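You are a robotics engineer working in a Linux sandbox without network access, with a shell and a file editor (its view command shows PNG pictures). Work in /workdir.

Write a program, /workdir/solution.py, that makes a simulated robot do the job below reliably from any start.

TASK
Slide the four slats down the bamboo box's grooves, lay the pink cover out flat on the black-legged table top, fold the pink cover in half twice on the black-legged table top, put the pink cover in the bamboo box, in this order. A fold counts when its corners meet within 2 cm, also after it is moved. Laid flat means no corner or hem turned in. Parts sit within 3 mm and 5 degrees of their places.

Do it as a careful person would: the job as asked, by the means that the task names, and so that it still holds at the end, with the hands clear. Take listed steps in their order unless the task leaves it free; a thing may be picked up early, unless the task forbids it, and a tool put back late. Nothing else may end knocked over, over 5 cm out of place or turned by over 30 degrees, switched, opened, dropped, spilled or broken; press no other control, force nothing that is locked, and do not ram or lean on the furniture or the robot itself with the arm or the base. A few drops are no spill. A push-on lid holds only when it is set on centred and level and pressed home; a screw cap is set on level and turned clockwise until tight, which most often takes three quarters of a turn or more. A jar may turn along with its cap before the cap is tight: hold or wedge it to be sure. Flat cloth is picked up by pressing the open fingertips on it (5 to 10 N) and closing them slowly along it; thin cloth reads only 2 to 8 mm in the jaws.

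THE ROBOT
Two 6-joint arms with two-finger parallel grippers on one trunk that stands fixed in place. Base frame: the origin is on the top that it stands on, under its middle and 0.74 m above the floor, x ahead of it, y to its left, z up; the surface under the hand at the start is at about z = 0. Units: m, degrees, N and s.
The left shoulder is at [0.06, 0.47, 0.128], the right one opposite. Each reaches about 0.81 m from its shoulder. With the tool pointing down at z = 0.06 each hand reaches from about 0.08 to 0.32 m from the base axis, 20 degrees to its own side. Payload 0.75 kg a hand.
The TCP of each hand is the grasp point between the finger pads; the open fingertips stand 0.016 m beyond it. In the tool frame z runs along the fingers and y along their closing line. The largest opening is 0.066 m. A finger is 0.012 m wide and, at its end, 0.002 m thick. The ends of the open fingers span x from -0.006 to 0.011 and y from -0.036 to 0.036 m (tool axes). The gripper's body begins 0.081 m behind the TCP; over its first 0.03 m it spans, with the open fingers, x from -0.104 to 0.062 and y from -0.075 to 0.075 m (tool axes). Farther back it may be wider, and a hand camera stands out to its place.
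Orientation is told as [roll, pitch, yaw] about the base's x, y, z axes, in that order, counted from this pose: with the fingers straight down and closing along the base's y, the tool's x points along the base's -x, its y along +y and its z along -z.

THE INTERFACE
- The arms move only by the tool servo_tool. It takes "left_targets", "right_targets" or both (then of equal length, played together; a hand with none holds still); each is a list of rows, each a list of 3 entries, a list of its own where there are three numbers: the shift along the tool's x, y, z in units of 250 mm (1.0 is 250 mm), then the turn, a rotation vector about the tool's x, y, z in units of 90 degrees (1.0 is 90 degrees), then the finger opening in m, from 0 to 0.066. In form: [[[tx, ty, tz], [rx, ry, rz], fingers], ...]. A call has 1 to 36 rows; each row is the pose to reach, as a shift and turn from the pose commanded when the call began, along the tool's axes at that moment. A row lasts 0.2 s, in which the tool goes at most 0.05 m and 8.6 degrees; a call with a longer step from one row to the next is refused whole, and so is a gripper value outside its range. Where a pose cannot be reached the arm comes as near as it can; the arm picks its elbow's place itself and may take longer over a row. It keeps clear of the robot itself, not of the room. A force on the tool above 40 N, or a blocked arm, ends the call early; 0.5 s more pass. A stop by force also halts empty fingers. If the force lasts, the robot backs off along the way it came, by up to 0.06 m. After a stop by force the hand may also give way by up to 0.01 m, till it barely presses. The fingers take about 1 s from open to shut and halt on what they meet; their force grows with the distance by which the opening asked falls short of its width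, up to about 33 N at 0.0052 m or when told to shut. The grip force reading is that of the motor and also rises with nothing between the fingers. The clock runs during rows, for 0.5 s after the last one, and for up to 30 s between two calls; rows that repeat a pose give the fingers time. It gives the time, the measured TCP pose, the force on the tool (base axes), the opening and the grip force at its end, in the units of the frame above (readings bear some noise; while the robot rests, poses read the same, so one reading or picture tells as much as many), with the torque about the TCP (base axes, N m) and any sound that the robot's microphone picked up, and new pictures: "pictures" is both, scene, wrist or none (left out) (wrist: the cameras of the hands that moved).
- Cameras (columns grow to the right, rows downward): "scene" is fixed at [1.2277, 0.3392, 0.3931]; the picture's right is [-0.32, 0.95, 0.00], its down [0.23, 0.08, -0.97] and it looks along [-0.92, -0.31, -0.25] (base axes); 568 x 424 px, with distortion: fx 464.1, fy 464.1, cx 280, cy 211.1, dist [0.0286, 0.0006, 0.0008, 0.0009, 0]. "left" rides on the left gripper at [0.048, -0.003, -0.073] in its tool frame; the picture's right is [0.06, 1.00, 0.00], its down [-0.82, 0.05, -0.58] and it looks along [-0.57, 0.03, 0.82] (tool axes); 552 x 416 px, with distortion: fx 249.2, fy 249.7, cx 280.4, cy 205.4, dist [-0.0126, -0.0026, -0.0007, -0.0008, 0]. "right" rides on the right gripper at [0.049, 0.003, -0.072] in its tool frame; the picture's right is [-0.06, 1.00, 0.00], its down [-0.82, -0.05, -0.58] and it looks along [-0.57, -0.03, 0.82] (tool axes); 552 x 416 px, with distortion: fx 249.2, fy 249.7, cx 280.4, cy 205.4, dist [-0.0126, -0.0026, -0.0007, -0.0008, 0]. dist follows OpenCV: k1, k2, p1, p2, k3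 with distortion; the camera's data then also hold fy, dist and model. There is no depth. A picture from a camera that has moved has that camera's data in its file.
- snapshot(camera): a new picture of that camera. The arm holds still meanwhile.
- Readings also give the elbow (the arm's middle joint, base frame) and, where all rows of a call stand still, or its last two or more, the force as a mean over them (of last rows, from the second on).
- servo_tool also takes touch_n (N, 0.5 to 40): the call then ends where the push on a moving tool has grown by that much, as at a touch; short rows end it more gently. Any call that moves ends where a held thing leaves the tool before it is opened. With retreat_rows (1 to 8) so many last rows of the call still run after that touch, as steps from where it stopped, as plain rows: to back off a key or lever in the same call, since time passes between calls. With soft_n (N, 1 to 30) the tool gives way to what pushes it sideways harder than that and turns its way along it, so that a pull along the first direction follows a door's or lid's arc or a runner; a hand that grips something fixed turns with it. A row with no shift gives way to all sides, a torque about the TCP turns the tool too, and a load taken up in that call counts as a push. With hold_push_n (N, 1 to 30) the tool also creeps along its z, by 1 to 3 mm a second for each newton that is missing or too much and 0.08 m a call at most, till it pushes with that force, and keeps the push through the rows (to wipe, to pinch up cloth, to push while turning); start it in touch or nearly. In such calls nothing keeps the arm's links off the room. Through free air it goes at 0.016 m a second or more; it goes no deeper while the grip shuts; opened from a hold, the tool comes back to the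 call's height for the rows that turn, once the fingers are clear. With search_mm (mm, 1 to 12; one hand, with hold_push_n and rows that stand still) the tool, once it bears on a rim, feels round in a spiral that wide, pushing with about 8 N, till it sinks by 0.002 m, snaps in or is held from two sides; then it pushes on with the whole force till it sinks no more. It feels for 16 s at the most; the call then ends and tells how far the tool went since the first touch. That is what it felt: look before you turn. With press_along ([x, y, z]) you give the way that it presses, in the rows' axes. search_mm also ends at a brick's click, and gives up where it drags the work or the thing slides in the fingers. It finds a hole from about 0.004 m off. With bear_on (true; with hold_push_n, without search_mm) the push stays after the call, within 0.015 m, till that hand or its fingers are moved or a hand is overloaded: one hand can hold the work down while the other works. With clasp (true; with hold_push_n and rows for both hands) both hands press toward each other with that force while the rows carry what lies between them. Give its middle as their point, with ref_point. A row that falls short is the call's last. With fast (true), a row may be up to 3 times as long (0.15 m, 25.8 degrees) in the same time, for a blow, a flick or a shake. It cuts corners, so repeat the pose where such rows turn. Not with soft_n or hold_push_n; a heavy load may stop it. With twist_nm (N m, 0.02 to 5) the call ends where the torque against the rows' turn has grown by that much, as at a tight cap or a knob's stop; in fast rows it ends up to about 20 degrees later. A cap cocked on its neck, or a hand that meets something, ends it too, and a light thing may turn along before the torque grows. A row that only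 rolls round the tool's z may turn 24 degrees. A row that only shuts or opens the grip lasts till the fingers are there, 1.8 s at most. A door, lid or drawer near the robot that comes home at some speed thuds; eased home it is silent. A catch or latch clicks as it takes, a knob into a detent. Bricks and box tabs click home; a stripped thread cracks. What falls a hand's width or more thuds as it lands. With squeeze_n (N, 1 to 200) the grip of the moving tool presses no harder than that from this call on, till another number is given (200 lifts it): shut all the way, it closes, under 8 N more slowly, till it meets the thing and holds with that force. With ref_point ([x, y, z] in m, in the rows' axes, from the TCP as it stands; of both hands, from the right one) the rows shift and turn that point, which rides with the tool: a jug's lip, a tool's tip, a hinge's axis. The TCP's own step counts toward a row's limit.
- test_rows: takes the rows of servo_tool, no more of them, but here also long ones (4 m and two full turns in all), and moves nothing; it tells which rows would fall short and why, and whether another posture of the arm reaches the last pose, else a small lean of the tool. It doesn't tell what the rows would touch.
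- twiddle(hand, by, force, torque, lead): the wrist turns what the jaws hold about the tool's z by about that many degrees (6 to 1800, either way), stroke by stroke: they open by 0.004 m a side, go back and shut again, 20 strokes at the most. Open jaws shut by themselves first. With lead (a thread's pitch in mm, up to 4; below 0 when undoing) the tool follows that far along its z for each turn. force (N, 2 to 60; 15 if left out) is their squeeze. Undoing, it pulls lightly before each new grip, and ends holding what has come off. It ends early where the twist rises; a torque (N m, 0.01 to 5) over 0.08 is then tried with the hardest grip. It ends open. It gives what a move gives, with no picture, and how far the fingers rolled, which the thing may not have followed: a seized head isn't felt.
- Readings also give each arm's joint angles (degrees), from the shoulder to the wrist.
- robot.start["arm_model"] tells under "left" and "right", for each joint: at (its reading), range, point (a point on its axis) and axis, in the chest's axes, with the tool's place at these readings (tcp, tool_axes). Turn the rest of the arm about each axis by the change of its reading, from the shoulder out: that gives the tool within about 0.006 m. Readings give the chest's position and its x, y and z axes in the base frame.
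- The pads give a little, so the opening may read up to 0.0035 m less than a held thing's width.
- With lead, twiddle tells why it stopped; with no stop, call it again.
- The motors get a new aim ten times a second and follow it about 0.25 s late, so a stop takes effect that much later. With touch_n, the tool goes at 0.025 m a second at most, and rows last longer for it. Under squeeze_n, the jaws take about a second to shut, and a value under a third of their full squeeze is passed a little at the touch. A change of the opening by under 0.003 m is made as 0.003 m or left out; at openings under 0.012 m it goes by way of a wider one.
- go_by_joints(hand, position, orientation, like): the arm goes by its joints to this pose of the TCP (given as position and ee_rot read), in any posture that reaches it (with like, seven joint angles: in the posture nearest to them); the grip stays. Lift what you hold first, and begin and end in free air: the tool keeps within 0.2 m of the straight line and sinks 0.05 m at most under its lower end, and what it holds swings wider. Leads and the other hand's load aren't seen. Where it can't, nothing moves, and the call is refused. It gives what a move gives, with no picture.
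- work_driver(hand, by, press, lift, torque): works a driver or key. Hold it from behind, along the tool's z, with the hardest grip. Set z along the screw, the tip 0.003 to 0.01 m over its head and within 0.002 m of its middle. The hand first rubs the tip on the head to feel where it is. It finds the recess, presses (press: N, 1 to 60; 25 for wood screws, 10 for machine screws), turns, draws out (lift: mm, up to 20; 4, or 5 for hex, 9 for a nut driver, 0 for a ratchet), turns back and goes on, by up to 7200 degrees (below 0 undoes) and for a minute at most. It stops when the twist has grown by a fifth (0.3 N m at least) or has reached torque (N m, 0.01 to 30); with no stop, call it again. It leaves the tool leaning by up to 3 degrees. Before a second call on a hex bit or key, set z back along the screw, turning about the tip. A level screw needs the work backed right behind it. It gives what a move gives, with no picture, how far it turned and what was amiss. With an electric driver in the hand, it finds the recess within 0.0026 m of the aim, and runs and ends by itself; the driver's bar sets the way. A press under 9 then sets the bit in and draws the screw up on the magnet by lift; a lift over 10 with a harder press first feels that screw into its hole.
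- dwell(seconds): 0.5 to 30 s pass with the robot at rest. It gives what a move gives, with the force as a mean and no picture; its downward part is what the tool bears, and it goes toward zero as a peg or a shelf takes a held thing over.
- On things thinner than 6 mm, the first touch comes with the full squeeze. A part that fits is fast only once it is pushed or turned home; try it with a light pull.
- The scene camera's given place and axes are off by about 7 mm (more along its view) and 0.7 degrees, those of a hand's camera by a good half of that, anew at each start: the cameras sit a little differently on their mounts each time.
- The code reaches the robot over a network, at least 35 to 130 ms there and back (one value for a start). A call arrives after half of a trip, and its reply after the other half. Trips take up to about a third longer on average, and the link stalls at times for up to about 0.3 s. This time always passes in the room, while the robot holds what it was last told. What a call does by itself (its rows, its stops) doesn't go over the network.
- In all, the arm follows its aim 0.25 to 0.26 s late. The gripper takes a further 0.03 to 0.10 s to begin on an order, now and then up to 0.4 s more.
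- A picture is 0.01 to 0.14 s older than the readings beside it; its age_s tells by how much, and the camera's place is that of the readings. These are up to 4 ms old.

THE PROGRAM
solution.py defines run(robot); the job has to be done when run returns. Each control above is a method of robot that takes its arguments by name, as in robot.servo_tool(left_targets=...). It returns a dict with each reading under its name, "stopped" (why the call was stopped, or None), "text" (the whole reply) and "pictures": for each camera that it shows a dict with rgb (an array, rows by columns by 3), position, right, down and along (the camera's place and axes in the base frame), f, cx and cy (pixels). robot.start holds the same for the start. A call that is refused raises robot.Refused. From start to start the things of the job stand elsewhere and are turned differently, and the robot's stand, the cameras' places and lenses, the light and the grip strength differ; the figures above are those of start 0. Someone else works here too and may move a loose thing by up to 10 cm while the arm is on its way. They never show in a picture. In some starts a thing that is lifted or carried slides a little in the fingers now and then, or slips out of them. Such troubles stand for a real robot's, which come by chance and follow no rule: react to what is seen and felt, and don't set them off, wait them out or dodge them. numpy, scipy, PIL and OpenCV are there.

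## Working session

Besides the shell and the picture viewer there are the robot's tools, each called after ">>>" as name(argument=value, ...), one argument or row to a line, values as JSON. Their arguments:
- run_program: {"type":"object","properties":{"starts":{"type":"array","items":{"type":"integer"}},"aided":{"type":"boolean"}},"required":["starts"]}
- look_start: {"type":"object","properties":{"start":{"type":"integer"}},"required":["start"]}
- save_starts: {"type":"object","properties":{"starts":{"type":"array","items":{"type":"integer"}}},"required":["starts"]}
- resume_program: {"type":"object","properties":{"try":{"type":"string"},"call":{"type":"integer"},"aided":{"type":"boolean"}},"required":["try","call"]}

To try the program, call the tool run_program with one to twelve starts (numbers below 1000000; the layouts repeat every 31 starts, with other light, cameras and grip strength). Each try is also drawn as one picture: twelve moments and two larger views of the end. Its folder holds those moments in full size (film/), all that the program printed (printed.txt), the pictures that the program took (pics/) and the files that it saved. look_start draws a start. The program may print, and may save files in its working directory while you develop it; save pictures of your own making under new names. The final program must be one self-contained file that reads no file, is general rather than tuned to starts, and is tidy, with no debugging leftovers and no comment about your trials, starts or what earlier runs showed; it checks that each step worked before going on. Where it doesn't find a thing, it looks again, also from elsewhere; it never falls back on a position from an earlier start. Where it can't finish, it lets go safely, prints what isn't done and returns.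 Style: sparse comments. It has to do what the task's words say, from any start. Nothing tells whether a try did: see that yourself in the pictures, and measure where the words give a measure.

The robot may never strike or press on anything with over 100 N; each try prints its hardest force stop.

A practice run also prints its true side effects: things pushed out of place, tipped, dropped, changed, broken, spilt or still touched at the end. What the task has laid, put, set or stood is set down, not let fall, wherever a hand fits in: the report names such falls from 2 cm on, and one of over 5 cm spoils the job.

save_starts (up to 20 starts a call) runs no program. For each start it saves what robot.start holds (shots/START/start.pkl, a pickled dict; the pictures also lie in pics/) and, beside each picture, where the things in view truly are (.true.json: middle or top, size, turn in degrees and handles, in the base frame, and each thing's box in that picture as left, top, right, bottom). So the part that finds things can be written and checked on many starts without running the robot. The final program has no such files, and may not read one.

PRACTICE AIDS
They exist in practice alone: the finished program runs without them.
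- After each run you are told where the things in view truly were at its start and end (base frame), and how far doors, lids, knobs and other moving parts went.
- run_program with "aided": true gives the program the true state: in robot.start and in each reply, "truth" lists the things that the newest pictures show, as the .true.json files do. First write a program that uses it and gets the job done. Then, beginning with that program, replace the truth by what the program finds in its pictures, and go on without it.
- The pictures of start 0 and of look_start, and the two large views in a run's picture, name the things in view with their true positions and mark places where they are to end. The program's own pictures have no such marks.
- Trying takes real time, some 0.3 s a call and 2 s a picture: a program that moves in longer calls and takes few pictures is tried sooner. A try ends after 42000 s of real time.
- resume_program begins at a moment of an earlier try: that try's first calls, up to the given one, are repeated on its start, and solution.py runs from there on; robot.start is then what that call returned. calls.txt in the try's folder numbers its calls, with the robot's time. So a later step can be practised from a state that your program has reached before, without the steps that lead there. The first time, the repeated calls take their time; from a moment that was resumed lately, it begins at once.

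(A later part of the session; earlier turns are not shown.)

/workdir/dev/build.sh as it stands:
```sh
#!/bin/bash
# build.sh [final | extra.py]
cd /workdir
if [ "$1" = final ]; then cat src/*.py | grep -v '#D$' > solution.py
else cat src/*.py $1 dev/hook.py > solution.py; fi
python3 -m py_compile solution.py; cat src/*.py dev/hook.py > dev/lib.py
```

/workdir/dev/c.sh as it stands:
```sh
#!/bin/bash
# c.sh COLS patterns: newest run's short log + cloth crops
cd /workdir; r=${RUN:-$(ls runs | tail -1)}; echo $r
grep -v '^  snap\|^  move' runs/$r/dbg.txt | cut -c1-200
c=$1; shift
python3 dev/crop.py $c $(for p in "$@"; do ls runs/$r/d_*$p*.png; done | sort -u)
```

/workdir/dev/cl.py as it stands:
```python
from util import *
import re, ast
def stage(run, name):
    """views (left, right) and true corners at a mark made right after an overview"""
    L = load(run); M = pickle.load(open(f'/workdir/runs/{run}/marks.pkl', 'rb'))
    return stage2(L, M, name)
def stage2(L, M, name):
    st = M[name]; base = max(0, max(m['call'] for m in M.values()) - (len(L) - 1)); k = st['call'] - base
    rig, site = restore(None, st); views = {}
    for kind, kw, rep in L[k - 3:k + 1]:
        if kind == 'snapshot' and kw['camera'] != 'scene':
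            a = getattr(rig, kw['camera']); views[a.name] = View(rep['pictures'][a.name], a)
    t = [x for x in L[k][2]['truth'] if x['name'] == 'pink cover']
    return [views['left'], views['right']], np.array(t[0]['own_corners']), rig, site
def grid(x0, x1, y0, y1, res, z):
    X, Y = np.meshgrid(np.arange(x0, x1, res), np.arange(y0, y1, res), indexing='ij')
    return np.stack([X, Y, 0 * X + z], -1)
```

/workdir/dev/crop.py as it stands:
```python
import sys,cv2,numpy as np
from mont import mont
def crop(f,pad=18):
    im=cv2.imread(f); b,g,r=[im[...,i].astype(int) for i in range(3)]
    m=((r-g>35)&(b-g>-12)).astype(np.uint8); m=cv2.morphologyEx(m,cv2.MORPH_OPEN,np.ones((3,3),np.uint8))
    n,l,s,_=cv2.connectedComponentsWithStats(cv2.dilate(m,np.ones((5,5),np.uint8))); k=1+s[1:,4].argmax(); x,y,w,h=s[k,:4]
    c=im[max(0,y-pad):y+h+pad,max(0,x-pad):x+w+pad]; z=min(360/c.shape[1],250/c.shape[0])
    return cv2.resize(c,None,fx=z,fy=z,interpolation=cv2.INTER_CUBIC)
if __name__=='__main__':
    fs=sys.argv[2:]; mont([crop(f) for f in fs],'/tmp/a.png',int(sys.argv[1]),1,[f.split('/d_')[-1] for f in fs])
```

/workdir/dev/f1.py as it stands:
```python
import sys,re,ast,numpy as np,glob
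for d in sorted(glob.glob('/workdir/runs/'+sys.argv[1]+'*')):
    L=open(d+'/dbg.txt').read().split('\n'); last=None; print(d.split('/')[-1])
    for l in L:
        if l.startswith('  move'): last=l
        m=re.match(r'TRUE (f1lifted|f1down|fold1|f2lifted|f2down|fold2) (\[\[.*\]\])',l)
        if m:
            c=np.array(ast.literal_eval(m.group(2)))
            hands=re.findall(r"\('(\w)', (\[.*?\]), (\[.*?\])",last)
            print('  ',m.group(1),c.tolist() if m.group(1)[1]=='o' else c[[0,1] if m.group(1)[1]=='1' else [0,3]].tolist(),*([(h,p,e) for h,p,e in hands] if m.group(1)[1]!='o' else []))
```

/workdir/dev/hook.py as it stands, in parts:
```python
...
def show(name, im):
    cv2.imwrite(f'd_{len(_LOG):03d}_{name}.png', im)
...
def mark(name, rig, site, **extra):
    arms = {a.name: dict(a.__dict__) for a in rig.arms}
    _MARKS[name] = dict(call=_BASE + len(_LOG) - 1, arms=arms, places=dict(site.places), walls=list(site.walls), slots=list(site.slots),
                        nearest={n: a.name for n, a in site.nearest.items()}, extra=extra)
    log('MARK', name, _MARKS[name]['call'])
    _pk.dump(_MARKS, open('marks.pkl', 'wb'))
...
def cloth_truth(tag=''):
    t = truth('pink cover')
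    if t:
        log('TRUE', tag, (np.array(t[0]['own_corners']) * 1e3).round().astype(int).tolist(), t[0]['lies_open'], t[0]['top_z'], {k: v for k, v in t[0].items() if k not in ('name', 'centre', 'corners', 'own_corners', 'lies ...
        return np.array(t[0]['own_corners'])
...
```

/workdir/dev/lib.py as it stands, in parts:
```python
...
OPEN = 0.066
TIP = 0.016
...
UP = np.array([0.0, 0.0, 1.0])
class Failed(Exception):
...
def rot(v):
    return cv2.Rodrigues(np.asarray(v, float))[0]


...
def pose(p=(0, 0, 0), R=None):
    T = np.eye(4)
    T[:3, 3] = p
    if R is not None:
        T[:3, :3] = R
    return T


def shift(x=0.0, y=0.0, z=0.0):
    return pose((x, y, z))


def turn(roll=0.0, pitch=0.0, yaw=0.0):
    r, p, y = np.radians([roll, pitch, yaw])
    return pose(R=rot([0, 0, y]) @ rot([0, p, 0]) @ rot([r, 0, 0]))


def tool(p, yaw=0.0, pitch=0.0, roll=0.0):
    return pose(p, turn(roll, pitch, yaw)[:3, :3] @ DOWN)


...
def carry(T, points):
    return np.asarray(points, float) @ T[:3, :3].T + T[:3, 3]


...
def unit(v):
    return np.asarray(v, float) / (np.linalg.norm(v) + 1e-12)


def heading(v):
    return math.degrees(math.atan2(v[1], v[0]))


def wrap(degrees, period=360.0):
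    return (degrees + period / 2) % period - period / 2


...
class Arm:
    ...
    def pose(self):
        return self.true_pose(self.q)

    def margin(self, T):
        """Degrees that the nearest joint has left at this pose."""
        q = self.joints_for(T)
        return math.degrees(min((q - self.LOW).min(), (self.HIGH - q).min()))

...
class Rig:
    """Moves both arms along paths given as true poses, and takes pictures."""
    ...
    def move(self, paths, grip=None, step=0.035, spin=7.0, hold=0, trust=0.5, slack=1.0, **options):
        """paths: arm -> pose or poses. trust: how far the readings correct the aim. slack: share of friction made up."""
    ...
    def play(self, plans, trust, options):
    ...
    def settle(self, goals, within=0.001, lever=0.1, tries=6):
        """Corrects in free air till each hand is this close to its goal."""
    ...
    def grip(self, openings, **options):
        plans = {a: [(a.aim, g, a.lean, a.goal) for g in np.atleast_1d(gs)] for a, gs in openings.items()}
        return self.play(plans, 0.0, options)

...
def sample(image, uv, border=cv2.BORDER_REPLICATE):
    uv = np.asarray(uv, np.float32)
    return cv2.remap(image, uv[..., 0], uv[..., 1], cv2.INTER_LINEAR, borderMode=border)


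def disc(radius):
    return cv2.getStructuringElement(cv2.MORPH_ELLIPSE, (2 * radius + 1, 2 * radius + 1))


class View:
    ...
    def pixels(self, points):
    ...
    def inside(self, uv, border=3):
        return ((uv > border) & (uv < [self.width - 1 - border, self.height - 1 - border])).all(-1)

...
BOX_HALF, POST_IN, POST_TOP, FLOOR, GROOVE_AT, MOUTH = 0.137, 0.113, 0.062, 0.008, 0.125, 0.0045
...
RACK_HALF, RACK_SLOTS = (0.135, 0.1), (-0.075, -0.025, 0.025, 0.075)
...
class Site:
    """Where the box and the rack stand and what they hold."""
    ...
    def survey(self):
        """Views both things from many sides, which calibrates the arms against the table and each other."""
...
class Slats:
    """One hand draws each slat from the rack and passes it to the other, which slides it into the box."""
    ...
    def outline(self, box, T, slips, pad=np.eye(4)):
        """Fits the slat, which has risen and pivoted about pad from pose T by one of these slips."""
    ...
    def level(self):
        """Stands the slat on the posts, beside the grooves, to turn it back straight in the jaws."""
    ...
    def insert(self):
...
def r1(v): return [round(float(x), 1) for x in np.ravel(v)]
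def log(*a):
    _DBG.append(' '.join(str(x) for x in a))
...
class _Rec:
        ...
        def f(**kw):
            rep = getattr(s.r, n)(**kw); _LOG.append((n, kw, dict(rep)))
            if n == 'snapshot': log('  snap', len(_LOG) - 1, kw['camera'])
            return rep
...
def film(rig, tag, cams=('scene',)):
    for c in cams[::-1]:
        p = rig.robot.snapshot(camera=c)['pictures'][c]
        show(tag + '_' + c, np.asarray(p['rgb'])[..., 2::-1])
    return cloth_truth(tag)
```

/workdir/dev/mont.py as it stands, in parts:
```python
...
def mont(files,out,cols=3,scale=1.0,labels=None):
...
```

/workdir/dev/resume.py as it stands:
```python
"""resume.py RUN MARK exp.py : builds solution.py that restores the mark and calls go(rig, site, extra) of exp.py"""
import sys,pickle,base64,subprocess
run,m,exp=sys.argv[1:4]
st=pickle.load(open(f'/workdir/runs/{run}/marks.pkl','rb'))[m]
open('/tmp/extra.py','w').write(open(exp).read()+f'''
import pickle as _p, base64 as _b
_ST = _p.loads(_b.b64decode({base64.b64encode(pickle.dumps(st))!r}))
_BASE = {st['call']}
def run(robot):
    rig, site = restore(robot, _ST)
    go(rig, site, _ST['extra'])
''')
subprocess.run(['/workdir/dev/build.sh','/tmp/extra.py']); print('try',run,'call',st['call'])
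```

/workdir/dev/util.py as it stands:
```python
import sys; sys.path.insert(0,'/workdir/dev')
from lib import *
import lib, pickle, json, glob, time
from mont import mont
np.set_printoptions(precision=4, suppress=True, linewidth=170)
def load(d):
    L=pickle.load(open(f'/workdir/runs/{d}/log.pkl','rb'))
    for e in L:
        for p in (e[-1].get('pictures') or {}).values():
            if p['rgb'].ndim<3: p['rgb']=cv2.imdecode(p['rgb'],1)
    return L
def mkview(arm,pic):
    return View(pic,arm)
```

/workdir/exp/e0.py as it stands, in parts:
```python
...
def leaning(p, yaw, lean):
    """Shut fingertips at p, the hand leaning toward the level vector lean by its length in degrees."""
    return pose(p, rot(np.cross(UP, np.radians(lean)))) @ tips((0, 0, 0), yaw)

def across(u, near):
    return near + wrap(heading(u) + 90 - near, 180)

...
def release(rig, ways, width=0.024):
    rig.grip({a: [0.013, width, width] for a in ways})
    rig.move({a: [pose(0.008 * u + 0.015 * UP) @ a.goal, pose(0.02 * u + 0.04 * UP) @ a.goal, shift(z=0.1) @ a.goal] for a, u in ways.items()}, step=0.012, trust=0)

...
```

View /tmp/a.png

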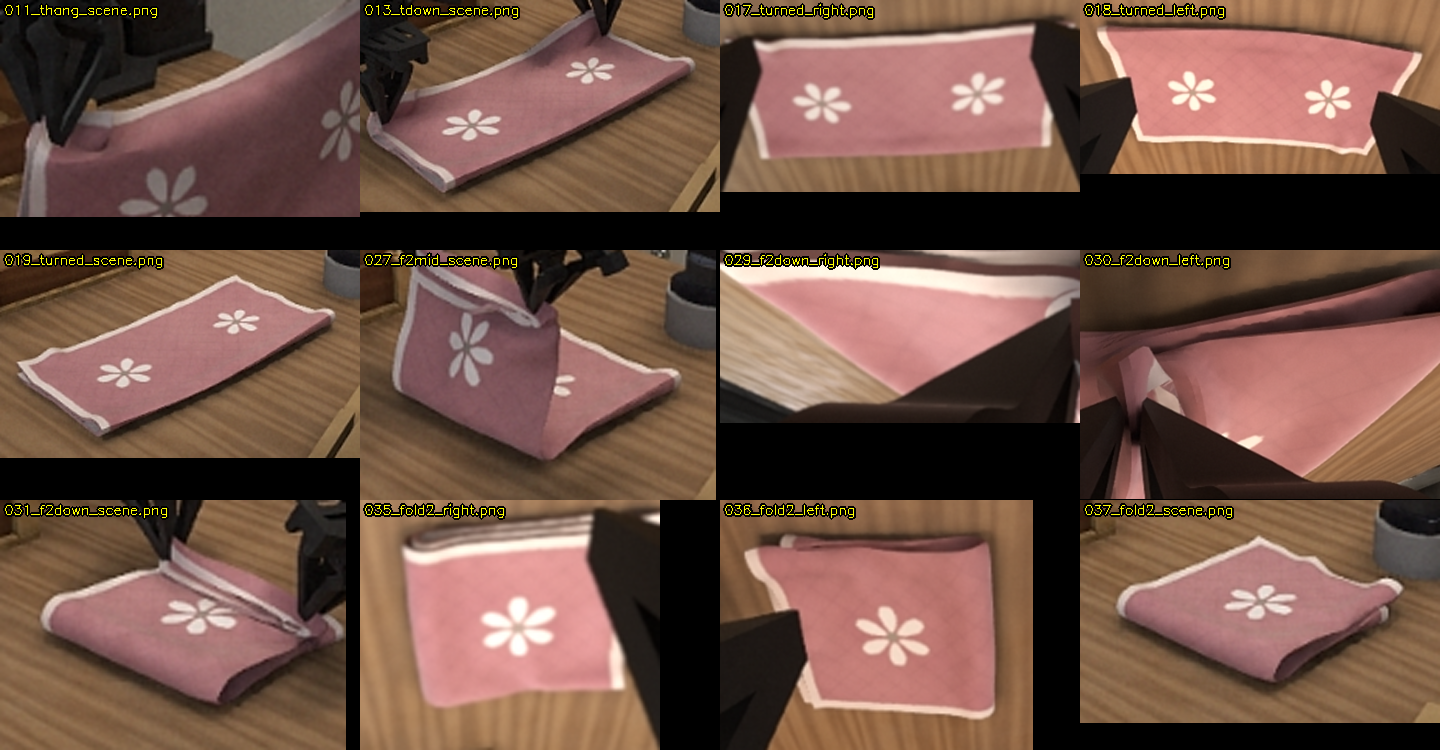

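```bash
cd /workdir && cat > src/50_sight.py <<'E'
# ---------------------------------------------------------------- the cover in pictures

SIDE, HEM = 0.376, 0.011


def flat(p):
    return np.array([p[0], p[1], 0.0])


def tints(view):
    """Per pixel, how much bluer than the wood it is and how much paler than the cover's pink."""
    colour = np.log(view.image + 8)
    red, blue = colour[..., 0] - colour[..., 1], colour[..., 2] - colour[..., 1]
    lit = view.image[..., 0] > 0.45 * np.median(view.image[..., 0][view.hidden < 0.5])
    clear = lit & (view.hidden < 0.5)
    wood = clear & (np.abs(blue - np.percentile(blue[clear], 25)) < 0.06)
    blue = (blue - np.median(blue[wood])) * lit
    pink = clear & (blue > 0.14) & (red > np.median(red[wood]) + 0.02)
    pale = (np.median(red[pink]) if pink.sum() > 200 else 1.0) - red
    return np.dstack([blue, pale]).astype(np.float32)


def largest(mask, weights):
    """The connected part of a mask that holds the most weight, with its holes filled."""
    count, labels = cv2.connectedComponents(mask.astype(np.uint8), connectivity=4)
    best = np.bincount(labels.ravel(), (weights * mask).ravel(), count).argmax()
    contours, _ = cv2.findContours(((labels == best) & (mask > 0)).astype(np.uint8), cv2.RETR_EXTERNAL, cv2.CHAIN_APPROX_NONE)
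    return cv2.drawContours(np.zeros(mask.shape, np.uint8), contours, -1, 1, -1)


class Cover:
    """The cover from above, pieced together from several views as if it lay at height z."""
    CELL, STEP, ORIGIN, SIZE = 0.00125, 0.0025, np.array([-0.05, -0.62, 0.0]), (600, 880)

    def __init__(self, views, z):
        cells = np.dstack([*np.indices(self.SIZE), np.zeros(self.SIZE)])
        points = self.ORIGIN + self.CELL * cells + z * UP
        nearest, tint = np.full(self.SIZE, np.inf), np.zeros((*self.SIZE, 2), np.float32)
        for view in views:
            uv, distance = view.pixels(points), np.linalg.norm(points - view.T[:3, 3], axis=2)
            better = view.inside(uv) & (sample(view.hidden, uv) < 0.01) & (distance < nearest)
            nearest[better], tint[better] = distance[better], sample(tints(view), uv)[better]
        cloth = tint[..., 0] > 0.12
        self.pink = cv2.morphologyEx((cloth & (tint[..., 1] < 0.11)).astype(np.uint8), cv2.MORPH_OPEN, disc(2))
        self.white = (cloth & (tint[..., 1] >= 0.11)).astype(np.uint8)
        cloth = cv2.morphologyEx(cloth * cv2.dilate(self.pink, disc(24)), cv2.MORPH_OPEN, disc(1))
        self.mask = largest(cv2.morphologyEx(cloth, cv2.MORPH_CLOSE, disc(2)), self.pink)
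        self.area = self.mask.sum() * self.CELL ** 2
        self.found = (self.mask & self.pink).sum() * self.CELL ** 2 > 0.004
        if self.found:
            self.outline = self.trace(self.mask)
            self.middle = self.ORIGIN + self.CELL * cells[self.mask > 0].mean(0)
            self.inward = np.cross(UP, np.roll(self.outline, -4, 0) - np.roll(self.outline, 4, 0))
            self.inward /= np.linalg.norm(self.inward, axis=1, keepdims=True) + 1e-9
            self.hem = sum(self.read(self.white, self.outline + k * self.inward) for k in (0.003, 0.005, 0.007, 0.009)) > 1.5
            self.unseen = self.read(np.isinf(nearest), self.outline - 0.005 * self.inward) > 0.5

    def read(self, image, points):
        cells = (np.reshape(points, (1, -1, 3)) - self.ORIGIN) / self.CELL
        return sample(image.astype(np.float32), cells[..., 1::-1])[0]

    def trace(self, mask):
        """Evenly spaced points round a mask, counterclockwise."""
        contour = max(cv2.findContours(mask, cv2.RETR_EXTERNAL, cv2.CHAIN_APPROX_NONE)[0], key=len)[:, 0, ::-1]
        P = self.ORIGIN + self.CELL * np.c_[contour, np.zeros(len(contour))]
        P = sum(np.roll(P, k, 0) for k in range(-2, 3)) / 5
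        P = P[::int(np.sign(np.cross(P, np.roll(P, -1, 0))[:, 2].sum()))]
        s = np.r_[0, np.cumsum(np.linalg.norm(np.diff(P, axis=0), axis=1))]
        return np.column_stack([np.interp(np.arange(0, s[-1], self.STEP), s, p) for p in P.T])

    def run(self, start, first, last):
        """Indices of the outline from first to last metres past a start."""
        return (start + np.arange(round(min(first, last) / self.STEP), round(max(first, last) / self.STEP) + 1)) % len(self.outline)

    def tips(self):
        """The outline's convex bends, as index -> degrees."""
        P = self.outline
        before, after = P - np.roll(P, 10, 0), np.roll(P, -10, 0) - P
        bend = np.degrees(np.arctan2(np.cross(before, after)[:, 2], (before * after).sum(1)))
        return {i: bend[i] for i in np.flatnonzero(bend > 45) if bend[self.run(i, -0.03, 0.03)].argmax() == 12}

    def line(self, indices):
        """A point on this piece of the outline and its inward normal."""
        P = self.outline[indices]
        along = np.linalg.svd(P - P.mean(0))[2][0]
        return P.mean(0), np.cross(UP, along * np.sign(along @ (P[-1] - P[0])))

    def corners(self, outline=None):
        """Near left, near right, far right and far left corner of a roughly oblong outline."""
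        P = self.outline if outline is None else outline
        yaw = wrap(cv2.minAreaRect(1000 * P[:, :2].astype(np.float32))[2], 90)
        return np.array([P[(P @ turn(yaw=yaw + a)[:3, 0]).argmax()] for a in (135, 225, 315, 45)])
E
dev/build.sh exp/d2.py && cd dev && cat > t32.py <<'E'
from cl import *
def pic(c,views,z=0.005,box=(0.06,0.56,-0.3,0.22)):
    G=c.ORIGIN+c.CELL*np.dstack([*np.indices(c.SIZE),np.zeros(c.SIZE)])
    im=np.zeros((*c.SIZE,3),np.uint8); im[c.mask>0]=(90,90,90); im[(c.pink>0)]=(160,120,230); im[c.white>0]=(230,230,230); im[c.mask==0]//=3
    px=lambda p:tuple(int(round(x)) for x in ((p-c.ORIGIN)/c.CELL)[1::-1])
    for p,h,u in zip(c.outline,c.hem,c.unseen): cv2.circle(im,px(p),1,(255,0,0) if u else (0,255,0) if h else (0,0,255),-1)
    for i,b in c.tips().items(): cv2.circle(im,px(c.outline[i]),6,(0,255,255),1)
    a,b=px(np.array([box[0],box[2],0])),px(np.array([box[1],box[3],0]))
    return im[a[1]:b[1],a[0]:b[0]][::-1,::-1].copy()
if __name__=='__main__':
  ims=[];lab=[]
  for s in (1,7,13,16,20,28):
    run=f'031_start{s}'; L=load(run); M=pickle.load(open(f'/workdir/runs/{run}/marks.pkl','rb'))
    for st in ('heap','flat1','flat2','fold2'):
      if st not in M: continue
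      vs,t,rig,site=stage2(L,M,st); t0=time.time(); c=Cover(vs,0.005 if st!='fold2' else 0.02)
      if st=='flat2': print(s,round(time.time()-t0,2),round(c.area/SIDE**2,3),r1((c.corners()-t[np.argsort([(heading(p-t.mean(0))-90)%360 for p in t])])[:,:2]*1e3))
      ims.append(pic(c,vs)); lab.append(f'{s} {st}')
  mont(ims,'/tmp/a.png',8,0.5,lab)
E
python3 t32.py
```

```text
1 0.2 0.965 [4.0, -4.1, -0.5, -0.1, 3.5, -4.7, 6.4, -7.3]
7 0.17 0.954 [-2.4, 0.7, -3.9, 3.0, 0.1, 3.4, -0.0, -0.7]
13 0.18 0.744 [-6.3, 21.4, -3.3, 5.9, 29.1, 17.2, 99.6, 56.3]
16 0.18 0.955 [1.3, 0.1, -0.3, 2.4, 3.1, 2.0, 3.2, -1.4]
20 0.19 0.969 [1.0, -0.7, -4.8, 4.2, 0.6, -1.6, 0.8, -4.4]
28 0.17 0.944 [-0.0, 1.7, 0.1, 3.4, 4.7, 6.9, 1.2, 4.9]
```

View /tmp/a.png

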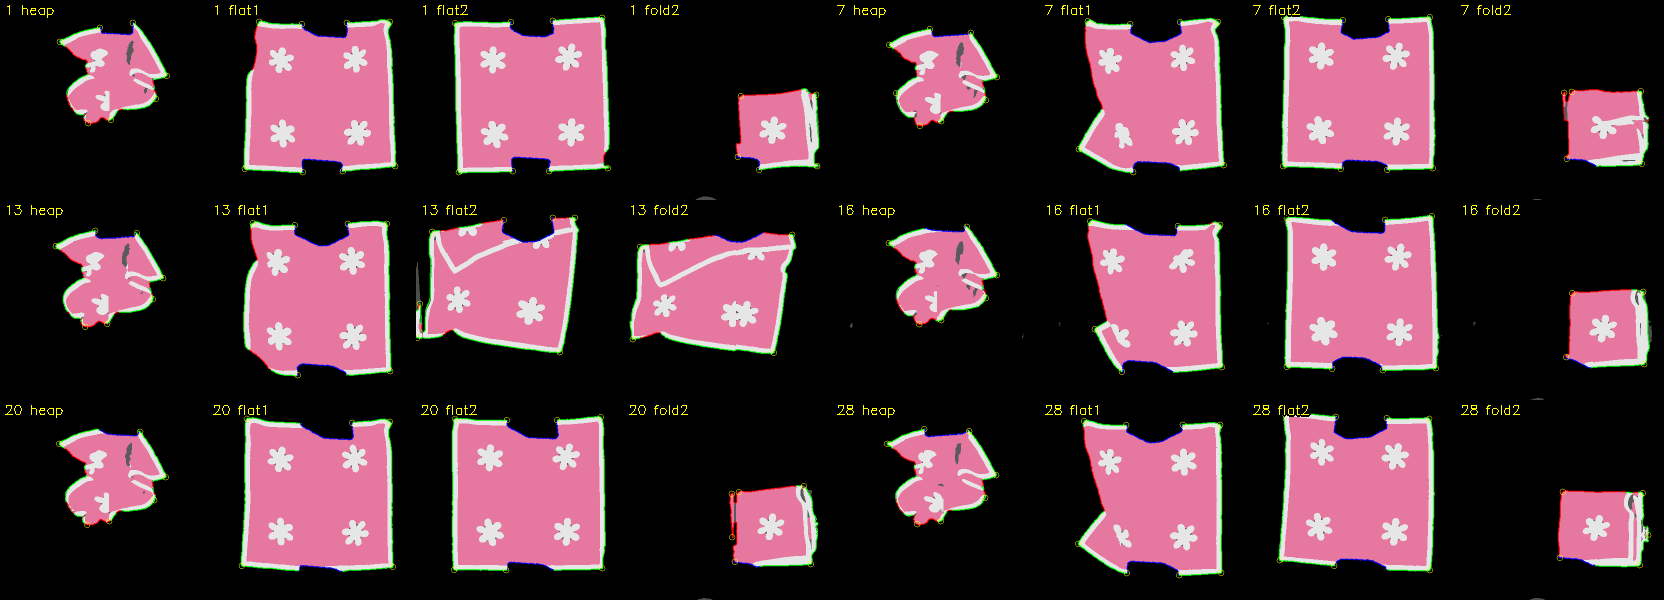

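```bash
cd /workdir && cat exp/e0.py - > exp/e1.py <<'E'

def skim(rig, a, pin, u, w, lean=0):
    T = leaning(pin, across(u, -90 * a.side), -lean * u)
    start = T @ shift(y=-np.sign(T[:3, 1] @ u) * w / 2)
    rig.move({a: [shift(z=0.05) @ start, shift(z=0.02) @ start]}, grip=w)
    rig.settle({a: shift(z=0.02) @ start}, 0.002, tries=3)
    rig.move({a: start}, step=0.005, hold=1)
    z0 = carry(a.pose, (0, 0, TIP))[2]; f = a.force[2]
    shut = np.clip(np.arange(10) / 8, 0, 1)
    rig.play({a: [(pose(u * (w - 0.005) / 2 * s) @ a.aim, w * (1 - g), a.lean, a.goal) for s, g in zip(shut[1:], shut)]}, 0.0, {})
    a.goal = T
    log('SKIM', r1([z0 * 1e3, f, carry(a.pose, (0, 0, TIP))[2] * 1e3, a.width * 1e3]))
    return T

def go(rig, site, extra):
    a = rig.right
    rig.move({rig.left: tool((0.31, 0.2, 0.2), -90, -25)})
    u = np.array([1.0, 0, 0])
    for k, (z, w, d) in enumerate(((0.016, 0.04, 0.03), (0.012, 0.04, 0.03), (0.008, 0.04, 0.03), (0.008, 0.03, 0.04), (0.004, 0.03, 0.04))):
        c = film(rig, 'before%d' % k)
        top = c[c[:, 2].argmax()]
        T = skim(rig, a, flat(top) + d * u + [0, 0.025, z], u, w)
        rig.move({a: shift(z=0.05) @ T}, step=0.015, trust=0)
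        film(rig, 'up%d' % k)
        log(a.width)
        rig.move({a: shift(z=0.03 - z) @ T}, step=0.015, trust=0)
        release(rig, {a: -0.5 * u})
    film(rig, 'end')
E
python3 dev/resume.py 034_start2 fold2 exp/e1.py
```

```text
try 034_start2 call 351
```

>>> resume_program(
  try="034_start2",
  call=351,
  aided=true,
)

```text
start 2: the program ran to its end; ended at 702 s after 57 calls; force stops 0; side effects: none; picture: runs/035_start2/film.png
truly, at the start (base frame, m): side slat middle [0.296, 0.347, 0.034], turned 19.0 degrees; side slat middle [0.313, 0.3, 0.034], turned 19.0 degrees; side slat middle [0.329, 0.252, 0.034], turned 19.0 degrees; side slat middle [0.345, 0.205, 0.034], turned 19.0 degrees; pink cover middle [0.355, -0.059, 0.021], its own corners [[0.281, 0.054, 0.04], [0.318, -0.106, 0.003], [0.369, -0.193, 0.003], [0.449, 0.079, 0.01]], 32% lying open; black-legged table top top [0.29, -0.05, 0.0], turned -90.0 degrees; bamboo box top [0.305, -0.4, 0.009], turned 0.0 degrees; slat insert middle [0.321, 0.276, 0.012], turned -71.0 degrees; bamboo box middle [0.305, -0.4, 0.031], turned -90.0 degrees; yellow t-shirt middle [0.594, -0.5, 0.035], its own corners (two of the hem, then the upper outer ends) [[0.513, -0.495, 0.002], [0.589, -0.477, 0.001], [0.61, -0.598, 0.001], [0.533, -0.427, 0.003]], the middle of its top edge [0.686, -0.552, 0.002], 17% lying open
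truly, at the end (base frame, m): side slat middle [0.321, -0.279, 0.035], turned 178.0 degrees; side slat middle [0.441, -0.41, 0.035], turned -92.0 degrees; side slat middle [0.191, -0.398, 0.035], turned -92.0 degrees; side slat middle [0.31, -0.529, 0.035], turned 178.0 degrees; pink cover middle [0.212, -0.032, 0.013], its own corners [[0.14, -0.123, 0.007], [0.125, -0.135, 0.005], [0.166, -0.147, 0.023], [0.141, -0.113, 0.003]], 27% lying open; black-legged table top top [0.29, -0.05, 0.0], turned -90.0 degrees; bamboo box top [0.316, -0.404, 0.009], turned -2.0 degrees; slat insert middle [0.316, 0.317, 0.012], turned -71.0 degrees; bamboo box middle [0.316, -0.404, 0.031], turned -92.0 degrees
```

```bash
cd /workdir && dev/c.sh 4 up end_
```

```text
035_start2
TRUE before0 [[132, -121, 8], [105, -122, 9], [120, -114, 24], [129, -110, 3]] 0.27 0.031 {}
SKIM [13.6, 7.7, 13.7, 7.4]
TRUE up0 [[140, -117, 48], [128, -111, 52], [145, -111, 73], [128, -108, 3]] 0.25 0.077 {}
0.0059
TRUE before1 [[131, -120, 7], [111, -123, 4], [125, -116, 27], [131, -110, 3]] 0.27 0.031 {}
SKIM [14.0, 6.3, 13.1, 6.3]
TRUE up1 [[145, -119, 46], [135, -113, 52], [152, -117, 70], [132, -109, 4]] 0.24 0.087 {}
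0.0059
TRUE before2 [[132, -115, 8], [114, -124, 3], [126, -126, 28], [133, -111, 3]] 0.26 0.033 {}
SKIM [11.2, 15.8, 11.5, 7.4]
TRUE up2 [[135, -120, 10], [133, -118, 44], [150, -128, 62], [135, -112, 3]] 0.25 0.079 {}
0.0059
TRUE before3 [[135, -121, 7], [116, -131, 3], [132, -134, 25], [136, -113, 3]] 0.26 0.038 {}
SKIM [11.9, 15.6, 11.1, 4.1]
TRUE up3 [[139, -123, 7], [124, -136, 3], [167, -127, 50], [141, -114, 3]] 0.26 0.061 {}
0.0037
TRUE before4 [[138, -123, 7], [122, -136, 3], [149, -138, 21], [140, -114, 3]] 0.27 0.032 {}
SKIM [10.8, 18.8, 11.1, 4.1]
TRUE up4 [[141, -123, 7], [126, -135, 6], [183, -137, 47], [142, -113, 3]] 0.26 0.061 {}
0.0041
TRUE end [[140, -123, 7], [125, -135, 5], [166, -147, 23], [141, -113, 3]] 0.27 0.039 {}
real time 259 cpu 1
```

View /tmp/a.png

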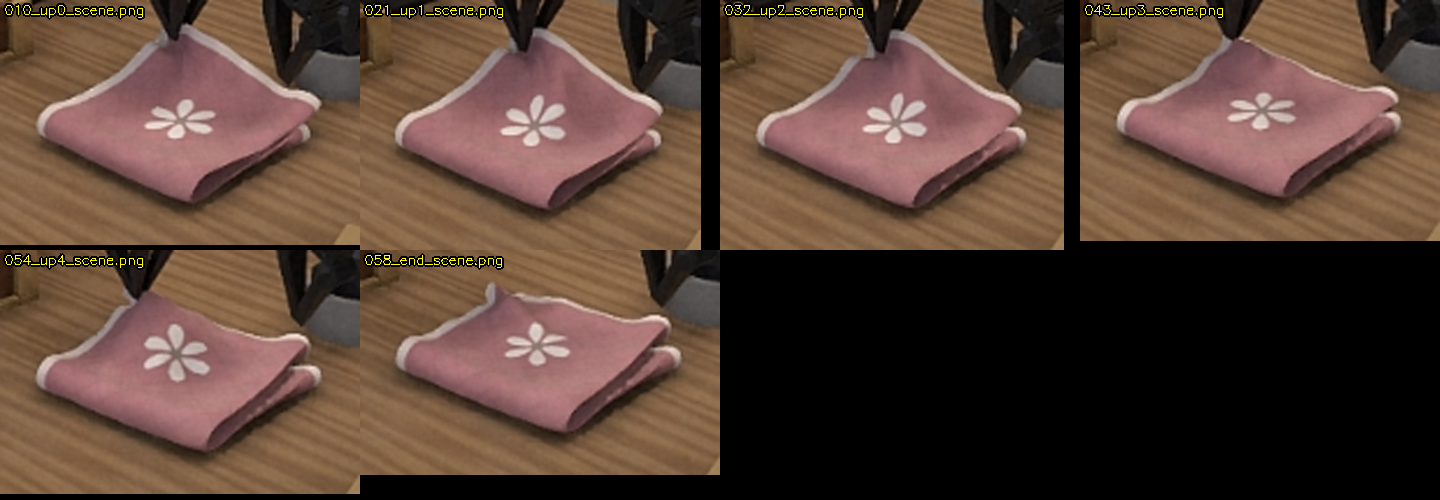

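```bash
cd /workdir && cat > src/60_cloth.py <<'E'
# ---------------------------------------------------------------- the cover

def leaning(p, yaw, *leans):
    """Shut fingertips at p, the hand leaning toward each level vector by its length in degrees."""
    T = tool((0, 0, 0), yaw) @ shift(z=-TIP)
    for lean in leans:
        T = pose(R=rot(np.cross(UP, np.radians(lean)))) @ T
    return pose(p) @ T


def reaching(arm, p, yaw, lean=np.zeros(3), need=8):
    """The same, leaning toward the shoulder as much more as the reach takes."""
    home = unit(flat(arm.shoulder - p))
    for extra in np.arange(0, 50, 1.5):
        T = leaning(p, yaw, lean + extra * home)
        if arm.margin(T) > need:
            break
    return T


class Bite:
    """One fingertip pins the cloth while the other comes in along the table and gathers it up."""

    def __init__(self, arm, pin, inward, yaw, width, lean, tilt=0.0):
        self.arm, self.pin, self.inward, self.width = arm, pin, inward, width
        self.yaw = yaw + wrap(heading(inward) + 90 - yaw, 180)
        side = np.cross(UP, inward)
        side *= np.sign(side @ (arm.shoulder - pin))
        for self.tilt in np.arange(tilt, 46, 1.5):
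            self.shut = leaning(pin, self.yaw, self.tilt * side, -lean * inward)
            self.start = self.shut @ shift(y=-np.sign(self.shut[:3, 1] @ inward) * width / 2)
            self.margin = min(arm.margin(self.start), arm.margin(self.shut), arm.margin(shift(z=0.03) @ self.start))
            if self.margin > 6:
                break


class Cloth:
    """Spreads the cover in the lane between the box and the rack, folds it there and stows it."""
    NEAR = 0.125

    def __init__(self, rig, site):
        self.rig, self.site = rig, site
        self.giver, self.taker = site.nearest['rack'], site.nearest['box']
        self.lane = (site.places['box'] + site.places['rack'])[1, 3] / 2

    def look(self, z=0.004, tag=''):
        rig, views = self.rig, []
        for x, tilt in ((0.31, 14), (0.24, 25), (0.38, 2), (0.31, -12)):
            rig.move({a: tool((x, self.lane + 0.25 * a.side, 0.37), -90 * a.side, -tilt) for a in rig.arms}, grip=OPEN, hold=2)
            views += [rig.look(a) for a in rig.arms]
            cover = Cover(views, z)
            if cover.found and cover.unseen.sum() < 3:
                break
        if not cover.found:
            raise Failed('the cover was not found')
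        seen(tag, cover, views, self)  #D
        return cover

    def make_room(self):
        """Slides the empty rack a little aside if the cover would not lie flat between it and the box."""
        rig, arm, side = self.rig, self.giver, self.giver.side
        rack = self.site.places['rack'] @ turn(yaw=180 * (self.site.places['rack'][0, 0] < 0))
        square = np.array([(1, 1, 0), (1, -1, 0), (-1, 1, 0), (-1, -1, 0)])
        edge = (side * carry(rack, square * [*RACK_HALF, 0])[:, 1]).min()
        wall = (side * carry(self.site.places['box'], square * BOX_HALF)[:, 1]).max()
        need = min(0.035, SIDE + 0.06 - (edge - wall))
        log('ROOM', r1([edge * 1e3, wall * 1e3, need * 1e3]))  #D
        if need > 0.008:
            spot = rack @ shift(-side * 0.035 * np.clip(heading(rack[:3, 0]) / 10, -1, 1), -side * (RACK_HALF[1] + 0.015), 0.012)
            T = spot @ leaning((0, 0, 0), 0)
            rig.move({arm: [shift(z=0.1) @ T, T]}, grip=0.0)
            rig.move({arm: shift(y=side * (0.017 + need)) @ T}, step=0.008)
            rig.move({arm: [shift(y=side * need) @ T, shift(y=side * need, z=0.1) @ T]})
            edge += need
        self.lane = side * min((edge + wall) / 2, wall + SIDE / 2 + 0.035)

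    def holding(self, arms, least=0.0022):
        return all(a.width > least for a in arms)

    def pinch(self, bites, push, least=0.0022):
        rig = self.rig
        above = {b.arm: shift(z=0.014) @ b.start for b in bites}
        rig.move({a: [shift(z=0.04) @ T, T] for a, T in above.items()}, grip={b.arm: b.width for b in bites})
        rig.settle(above, 0.002, tries=3)
        rig.move({b.arm: shift(z=0.001) @ b.start for b in bites}, step=0.004)
        shut = np.clip((np.arange(15) - 4) / 9, 0, 1)
        plans = {b.arm: [(pose(b.inward * (b.width - 0.005) / 2 * s) @ b.arm.aim, b.width * (1 - g), b.arm.lean, b.arm.goal)
                         for s, g in zip(shut[1:], shut)] for b in bites}
        if not rig.play(plans, 0.0, dict(hold_push_n=push)):
            rig.grip({b.arm: 0.0 for b in bites})
        log('PINCH', [(b.arm.name, b.arm.width, round(b.tilt), round(b.margin), r1((carry(b.arm.pose, (0, 0, TIP)) - b.pin) * 1e3)) for b in bites])  #D
        return self.holding(plans, least)

    def follow(self, goals, **options):
        log('margins', [[round(a.margin(g[a])) for g in goals] for a in goals[0]])  #D
        return self.rig.move({a: [g[a] for g in goals] for a in goals[0]}, trust=0, **options)

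    def release(self, ways, width=0.024):
        """Opens a little and rises away along these level vectors, which lets the gathered edge drop open."""
        self.rig.grip({a: [0.013, width, width] for a in ways})
        self.rig.move({a: [pose(0.008 * u + 0.015 * UP) @ a.goal, pose(0.02 * u + 0.04 * UP) @ a.goal, shift(z=0.07) @ a.goal]
                       for a, u in ways.items()}, step=0.012, trust=0)

    def both(self, middle, half, yaw=0.0, tilt=0.0, lean=0.0):
        """Poses in which the two hands hold a hem taut and level."""
        F = pose(middle) @ turn(yaw=yaw)
        return {a: F @ shift(y=half * a.side) @ turn(pitch=lean) @ leaning((0, 0, 0), -90 * a.side, (0, tilt * a.side, 0))
                for a in self.rig.arms}

    def hems(self, cover):
        """Pairs of bites near the two ends of one hem, the most promising first, with half their distance along it."""
        options, tips = [], cover.tips()
        for i, j in itertools.permutations(tips, 2):
            length = (j - i) % len(cover.outline) * cover.STEP
            if not 0.22 < length < SIDE + 0.05:
                continue
            merit, spots = 4 * cover.hem[cover.run(i, 0, length)].mean() - 12 * max(0, abs(length - SIDE) - 0.015), []
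            for k, way in ((i, 1), (j, -1)):
                clean = 65 < tips[k] < 110 and cover.hem[cover.run(k, -0.05, 0.05)].mean() > 0.9
                inset = 0.015 if clean else INSET
                point, inward = cover.line(cover.run(k, way * max(0.01, inset - 0.03), way * (inset + 0.04)))
                along = way * np.cross(inward, UP)
                pin = point + along * (inset - along @ (point - cover.outline[k])) + 0.035 * inward
                merit += 0.5 * clean + cover.hem[cover.run(k, way * (inset - 0.015), way * (inset + 0.015))].mean()
                spots.append((pin + 0.003 * UP, inward, inset))
            sense = 1 if spots[0][0][1] > spots[1][0][1] else -1
            bites = [Bite(a, pin, inward, heading(sense * inward) - 90 * a.side, 0.044, 3)
                     for a, (pin, inward, _) in zip(self.rig.arms, spots[::sense])]
            span = bites[0].pin - bites[1].pin
            if all(b.margin > 6 and abs(b.yaw + 90 * b.arm.side) < 80 for b in bites) and span[1] > 0.16:
                options.append((merit - sum(b.tilt for b in bites) / 100 + 0.1 * sense, bites, (SIDE - spots[0][2] - spots[1][2]) / 2))
        log('HEMS', [(round(m, 2), [r1(b.pin[:2] * 1e3) + [round(b.yaw)] for b in bs], round(h, 3)) for m, bs, h in sorted(options, key=lambda o: -o[0])[:3]])  #D
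        return [o[1:] for o in sorted(options, key=lambda o: -o[0])]

    def lay(self, bites, half):
        """Hangs the cover up by one hem and trails it out along the lane."""
        y, half = self.lane, half + 0.002
        self.follow([{b.arm: leaning(b.pin + 0.045 * UP, b.yaw) for b in bites}], step=0.02)
        x = (bites[0].pin[0] + bites[1].pin[0]) / 2
        self.follow([self.both((0.4 * x + 0.07, y, 0.23), half - 0.002, 0, 20), self.both((0.08, y, 0.37), half, 0, 32)], hold=3, step=0.03)
        peek(self.rig, 'hang')  #D
        path = [self.both((x, y, z), half, 0, tilt, lean) for x, z, tilt, lean in
                ((0.12, 0.345, 30, 0), (0.22, 0.27, 25, 0), (0.34, 0.15, 12, 3), (0.44, 0.05, 3, 3), (0.485, 0.012, 0, 3))]
        self.follow(path[:2], step=0.025)
        self.follow(path[2:], step=0.02, hold=1)
        log('LAID', [(a.width, r1((a.pose - a.goal)[:3, 3] * 1e3)) for a in self.rig.arms])  #D
        self.release({a: np.array([0.5, 0, 0]) for a in self.rig.arms}, 0.03)

    def is_flat(self, cover):
        c = cover.corners()
        edges = np.roll(c, -1, 0) - c
        sides = np.linalg.norm(edges, axis=1)
        dent = (np.cross(edges[:, None] / sides[:, None, None], cover.outline - c[:, None])[..., 2]).min(0).max()
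        turned_in = cover.read(cover.white, cover.outline + 0.028 * cover.inward) > 0.5
        turned_in &= np.linalg.norm(cover.outline[:, None] - c, axis=2).min(1) > 0.03
        log('FLAT', r1(sides * 1e3), round(cover.area / SIDE ** 2, 3), r1(dent * 1e3), int((~cover.hem).sum()), int(turned_in.sum()), r1(heading(edges[1] - edges[3])))  #D
        return (sides.min() > SIDE - 0.014 and cover.area > 0.955 * SIDE ** 2 and dent < 0.015
                and (~cover.hem).sum() < 10 and turned_in.sum() < 4)

    def spread(self):
        for attempt in range(5):
            cover = self.look(tag='flat%d' % attempt)
            mark('flat%d' % attempt, self.rig, self.site, lane=self.lane)  #D
            if self.is_flat(cover):
                return cover
            bites, half = self.hems(cover)[0]
            if self.pinch(bites, 6):
                self.lay(bites, half)
            else:
                self.release({b.arm: -b.inward for b in bites})
        raise Failed('the cover could not be laid flat')

    def fold_once(self, cover):
        """Both hands bring the far hem onto the near one."""
        c = cover.corners()
        far, near = unit(c[3] - c[2]), unit(c[0] - c[1])
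        back, out = np.cross(UP, far), np.cross(near, UP)
        bites = [Bite(a, p + 0.035 * back - 0.015 * a.side * far + 0.003 * UP, back, -90 * a.side, 0.044, 3)
                 for a, p in zip(self.rig.arms, (c[3], c[2]))]
        self.pinch(bites, 6)
        start, end = flat(bites[0].pin + bites[1].pin) / 2, (c[0] + c[1]) / 2 + 0.039 * out - 0.005 * self.giver.side * near
        path = [self.both(start + s * (end - start) + z * UP, SIDE / 2 - 0.014, heading(s * (out + back) - back), 0, -lean)
                for s, z, lean in ((0, 0.03, 0), (0.08, 0.07, 0), (0.25, 0.125, 0), (0.5, 0.15, 0), (0.72, 0.125, 10),
                                   (0.87, 0.075, 15), (0.95, 0.035, 18), (1, 0.02, 18))]
        self.follow(path[:4], step=0.025)
        self.follow(path[4:], step=0.015, hold=1)
        log('DOWN', [(a.width, r1((a.pose - a.goal)[:3, 3] * 1e3)) for a in self.rig.arms])  #D
        self.release({a: -out for a in self.rig.arms})

    def run(self):
        self.make_room()
        cover = self.spread()
        self.fold_once(cover)
        cover = self.look(0.009, 'fold1')
        mark('fold1', self.rig, self.site, lane=self.lane)  #D
        FOLD2(self, cover)
        cover = self.look(0.02, 'fold2')
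        mark('fold2', self.rig, self.site, lane=self.lane)  #D
E
cat >> dev/hook.py <<'E'
def peek(rig, tag, cams=('scene',)):
    return film(rig, tag, cams)
def top_view(cover, views, z=0.005, box=(0.06, 0.56, -0.31, 0.21), res=0.00125):
    X, Y = np.meshgrid(np.arange(box[0], box[1], res), np.arange(box[2], box[3], res), indexing='ij')
    G = np.stack([X, Y, 0 * X + z], -1); im = np.zeros(G.shape, np.uint8); near = np.full(X.shape, np.inf)
    for v in views:
        uv, d = v.pixels(G), np.linalg.norm(G - v.T[:3, 3], axis=2)
        ok = v.inside(uv) & (sample(v.hidden, uv) < 0.01) & (d < near)
        near[ok] = d[ok]; im[ok] = sample(v.rgb, uv)[ok][:, ::-1]
    px = lambda p: (int(round((p[1] - box[2]) / res)), int(round((p[0] - box[0]) / res)))
    for p, h in zip(cover.outline[::2], cover.hem[::2]): cv2.circle(im, px(p), 0, (0, 160, 0) if h else (0, 0, 255), -1)
    return im, px
def seen(tag, cover, views, cloth):
    im, px = top_view(cover, views, cover.z)
    t = cloth_truth(tag)
    log('SEEN', tag, len(views), (cover.corners()[:, :2] * 1e3).round().astype(int).tolist())
    if t is not None:
        for p in t: cv2.circle(im, px(p), 3, (255, 0, 0), 1)
    show('top_' + tag, im[::-1, ::-1].copy())
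E
sed -i 's/^        cells = np.dstack(\[\*np.indices(self.SIZE), np.zeros(self.SIZE)\])/        self.z, cells = z, np.dstack([*np.indices(self.SIZE), np.zeros(self.SIZE)])/' src/50_sight.py
cat > exp/f0.py <<'E'
INSET = 0.06
def fold2a(self, cover, spot=0.085, d=0.042, short=0.012):
    rig, a = self.rig, self.giver
    c = cover.corners()
    u = unit(c[1] + c[2] - c[0] - c[3]); v = np.cross(UP, u)
    src, dst = c[0] + spot * unit(c[3] - c[0]), c[1] + spot * unit(c[2] - c[1])
    rig.move({self.taker: tool((0.36, -0.36, 0.2), 125, -30), a: leaning(src + 0.15 * UP, -20)})
    b = Bite(a, src + d * u + 0.006 * UP, u, 0, 0.052, 7)
    self.pinch([b], 8)
    p0, p1 = flat(b.pin), dst - (d + short) * u
    path = [{a: reaching(a, p0 + s * (p1 - p0) + z * UP, b.yaw)} for s, z in ((0.01, 0.03), (0.08, 0.07), (0.25, 0.125), (0.5, 0.15), (0.72, 0.13), (0.87, 0.085), (0.95, 0.05), (1, 0.034))]
    self.follow(path[:4], step=0.025)
    self.follow(path[4:], step=0.015, hold=1)
    peek(rig, 'f2down', ('scene', 'right'))
    log('DOWN', [(a.width, r1((a.pose - a.goal)[:3, 3] * 1e3))])
    rig.grip({a: [0.013, 0.024, 0.024]})
    rig.move({a: [reaching(a, p1 + s * u + z * UP, b.yaw, need=4) for s, z in ((0.008, 0.049), (0.016, 0.074), (-0.02, 0.12))]}, step=0.012, trust=0)
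FOLD2 = fold2a
E
cat exp/f0.py - > exp/f1.py <<'E'
def run(robot):
    rig = Rig(robot); site = Site(rig); site.survey()
    Slats(rig, site).run(); mark('slats', rig, site)
    Cloth(rig, site).run()
E
dev/build.sh exp/f1.py && cd dev && cat > t33.py <<'E'
from cl import *
lib.INSET=0.06
for s in (1,7,13,16,20,28):
    run=f'031_start{s}'; L=load(run); M=pickle.load(open(f'/workdir/runs/{run}/marks.pkl','rb'))
    for st in ('heap','flat1','flat2'):
      vs,t,rig,site=stage2(L,M,st); c=Cover(vs,0.005); cl=Cloth(rig,site); lib._DBG.clear()
      cl.hems(c); cl.is_flat(c); print(s,st,*[x[:210] for x in lib._DBG],sep='\n   ')
    if s==1:
      for x, tilt in ((0.31, 14), (0.24, 25), (0.38, 2), (0.31, -12)): print([round(a.margin(tool((x, -0.045 + 0.25 * a.side, 0.37), -90 * a.side, -tilt))) for a in rig.arms])
    if s==13: break
E
python3 t33.py | sed 's/np.float64//g'
```

```text
1
   heap
   HEMS []
   FLAT [231.1, 155.4, 190.6, 214.2] 0.302 [48.6] 136 27 [24.5]
1
   flat1
   HEMS [((4.83), [[464.4, 32.3, -91], [474.7, -223.1, 97]], 0.15), ((3.25), [[169.7, 111.0, -93], [193.3, -62.0, 85]], 0.15)]
   FLAT [376.3, 359.5, 327.8, 369.0] 0.905 [38.3] 150 12 [-1.9]
1
   flat2
   HEMS [((2.89), [[469.4, 106.7, -90], [432.9, -69.0, 95]], 0.15), ((2.22), [[434.9, -66.9, -99], [481.1, -233.9, 94]], 0.15)]
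   FLAT [373.2, 373.2, 370.5, 374.6] 0.965 [41.3] 118 14 [1.9]
[13, 13]
[26, 20]
[-8, 1]
[-12, -3]
7
   heap
   HEMS []
   FLAT [232.0, 128.6, 204.5, 213.4] 0.302 [46.7] 128 30 [23.1]
7
   flat1
   HEMS [((5.71), [[207.3, 93.0, -120], [177.9, -220.7, 97]], 0.173), ((4.61), [[463.5, 41.1, -91], [477.4, -211.5, 93]], 0.15), ((1.92), [[423.2, -44.5, -108], [477.4, -211.5, 93]], 
   FLAT [363.2, 357.8, 329.3, 321.7] 0.801 [51.6] 201 14 [-0.5]
7
   flat2
   HEMS [((5.75), [[177.4, 115.8, -91], [172.2, -226.9, 92]], 0.173), ((3.25), [[484.8, 115.3, -94], [429.9, -91.9, 105]], 0.15), ((3.11), [[177.4, 115.8, -91], [191.9, -72.2, 87]], 0
   FLAT [374.7, 377.1, 363.9, 372.4] 0.954 [54.3] 113 9 [0.3]
13
   heap
   HEMS []
   FLAT [180.9, 176.1, 203.4, 212.6] 0.299 [45.1] 121 44 [15.8]
13
   flat1
   HEMS [((4.42), [[461.1, 48.3, -91], [470.2, -212.5, 90]], 0.15), ((1.96), [[420.0, -29.7, -114], [470.2, -212.5, 90]], 0.15)]
   FLAT [364.8, 369.5, 337.5, 310.6] 0.873 [55.8] 186 12 [-0.4]
13
   flat2
   HEMS [((5.97), [[255.3, 167.3, -69], [213.4, -128.4, 84]], 0.15), ((2.97), [[453.8, 112.6, -80], [426.1, -98.5, 116]], 0.128)]
   FLAT [362.3, 335.4, 358.7, 266.0] 0.744 [48.1] 127 36 [-7.3]
```

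```bash
cd /workdir && python3 - <<'E'
import re
s=open('src/60_cloth.py').read()
s=s.replace("for x, tilt in ((0.31, 14), (0.24, 25), (0.38, 2), (0.31, -12)):","for x, height, tilt in ((0.31, 0.37, 14), (0.24, 0.37, 25), (0.38, 0.3, 12), (0.31, 0.26, -12)):")
s=s.replace("self.lane + 0.25 * a.side, 0.37)","self.lane + 0.25 * a.side, height)")
open('src/60_cloth.py','w').write(s)
E
cat exp/f0.py - > exp/f2.py <<'E'
def go(rig, site, extra):
    Cloth(rig, site).run()
E
python3 dev/resume.py 014_start2 slats exp/f2.py
cat > dev/tops.sh <<'E'
#!/bin/bash
# tops.sh COLS SCALE RUNGLOB patterns...
cd /workdir; c=$1; s=$2; g=$3; shift; shift; shift
python3 - $c $s $(for r in runs/$g; do for p in "$@"; do ls $r/d_*$p*.png 2>/dev/null; done | sort -u; done) <<'P'
import sys; sys.path.insert(0,'dev'); from mont import mont
fs=sys.argv[3:]; mont(fs,'/tmp/a.png',int(sys.argv[1]),float(sys.argv[2]),[f.split('start')[1].split('/')[0]+' '+f.split('/d_')[1][4:-4].replace('top_','') for f in fs])
P
E
chmod +x dev/tops.sh
```

```text
try 014_start2 call 240
```

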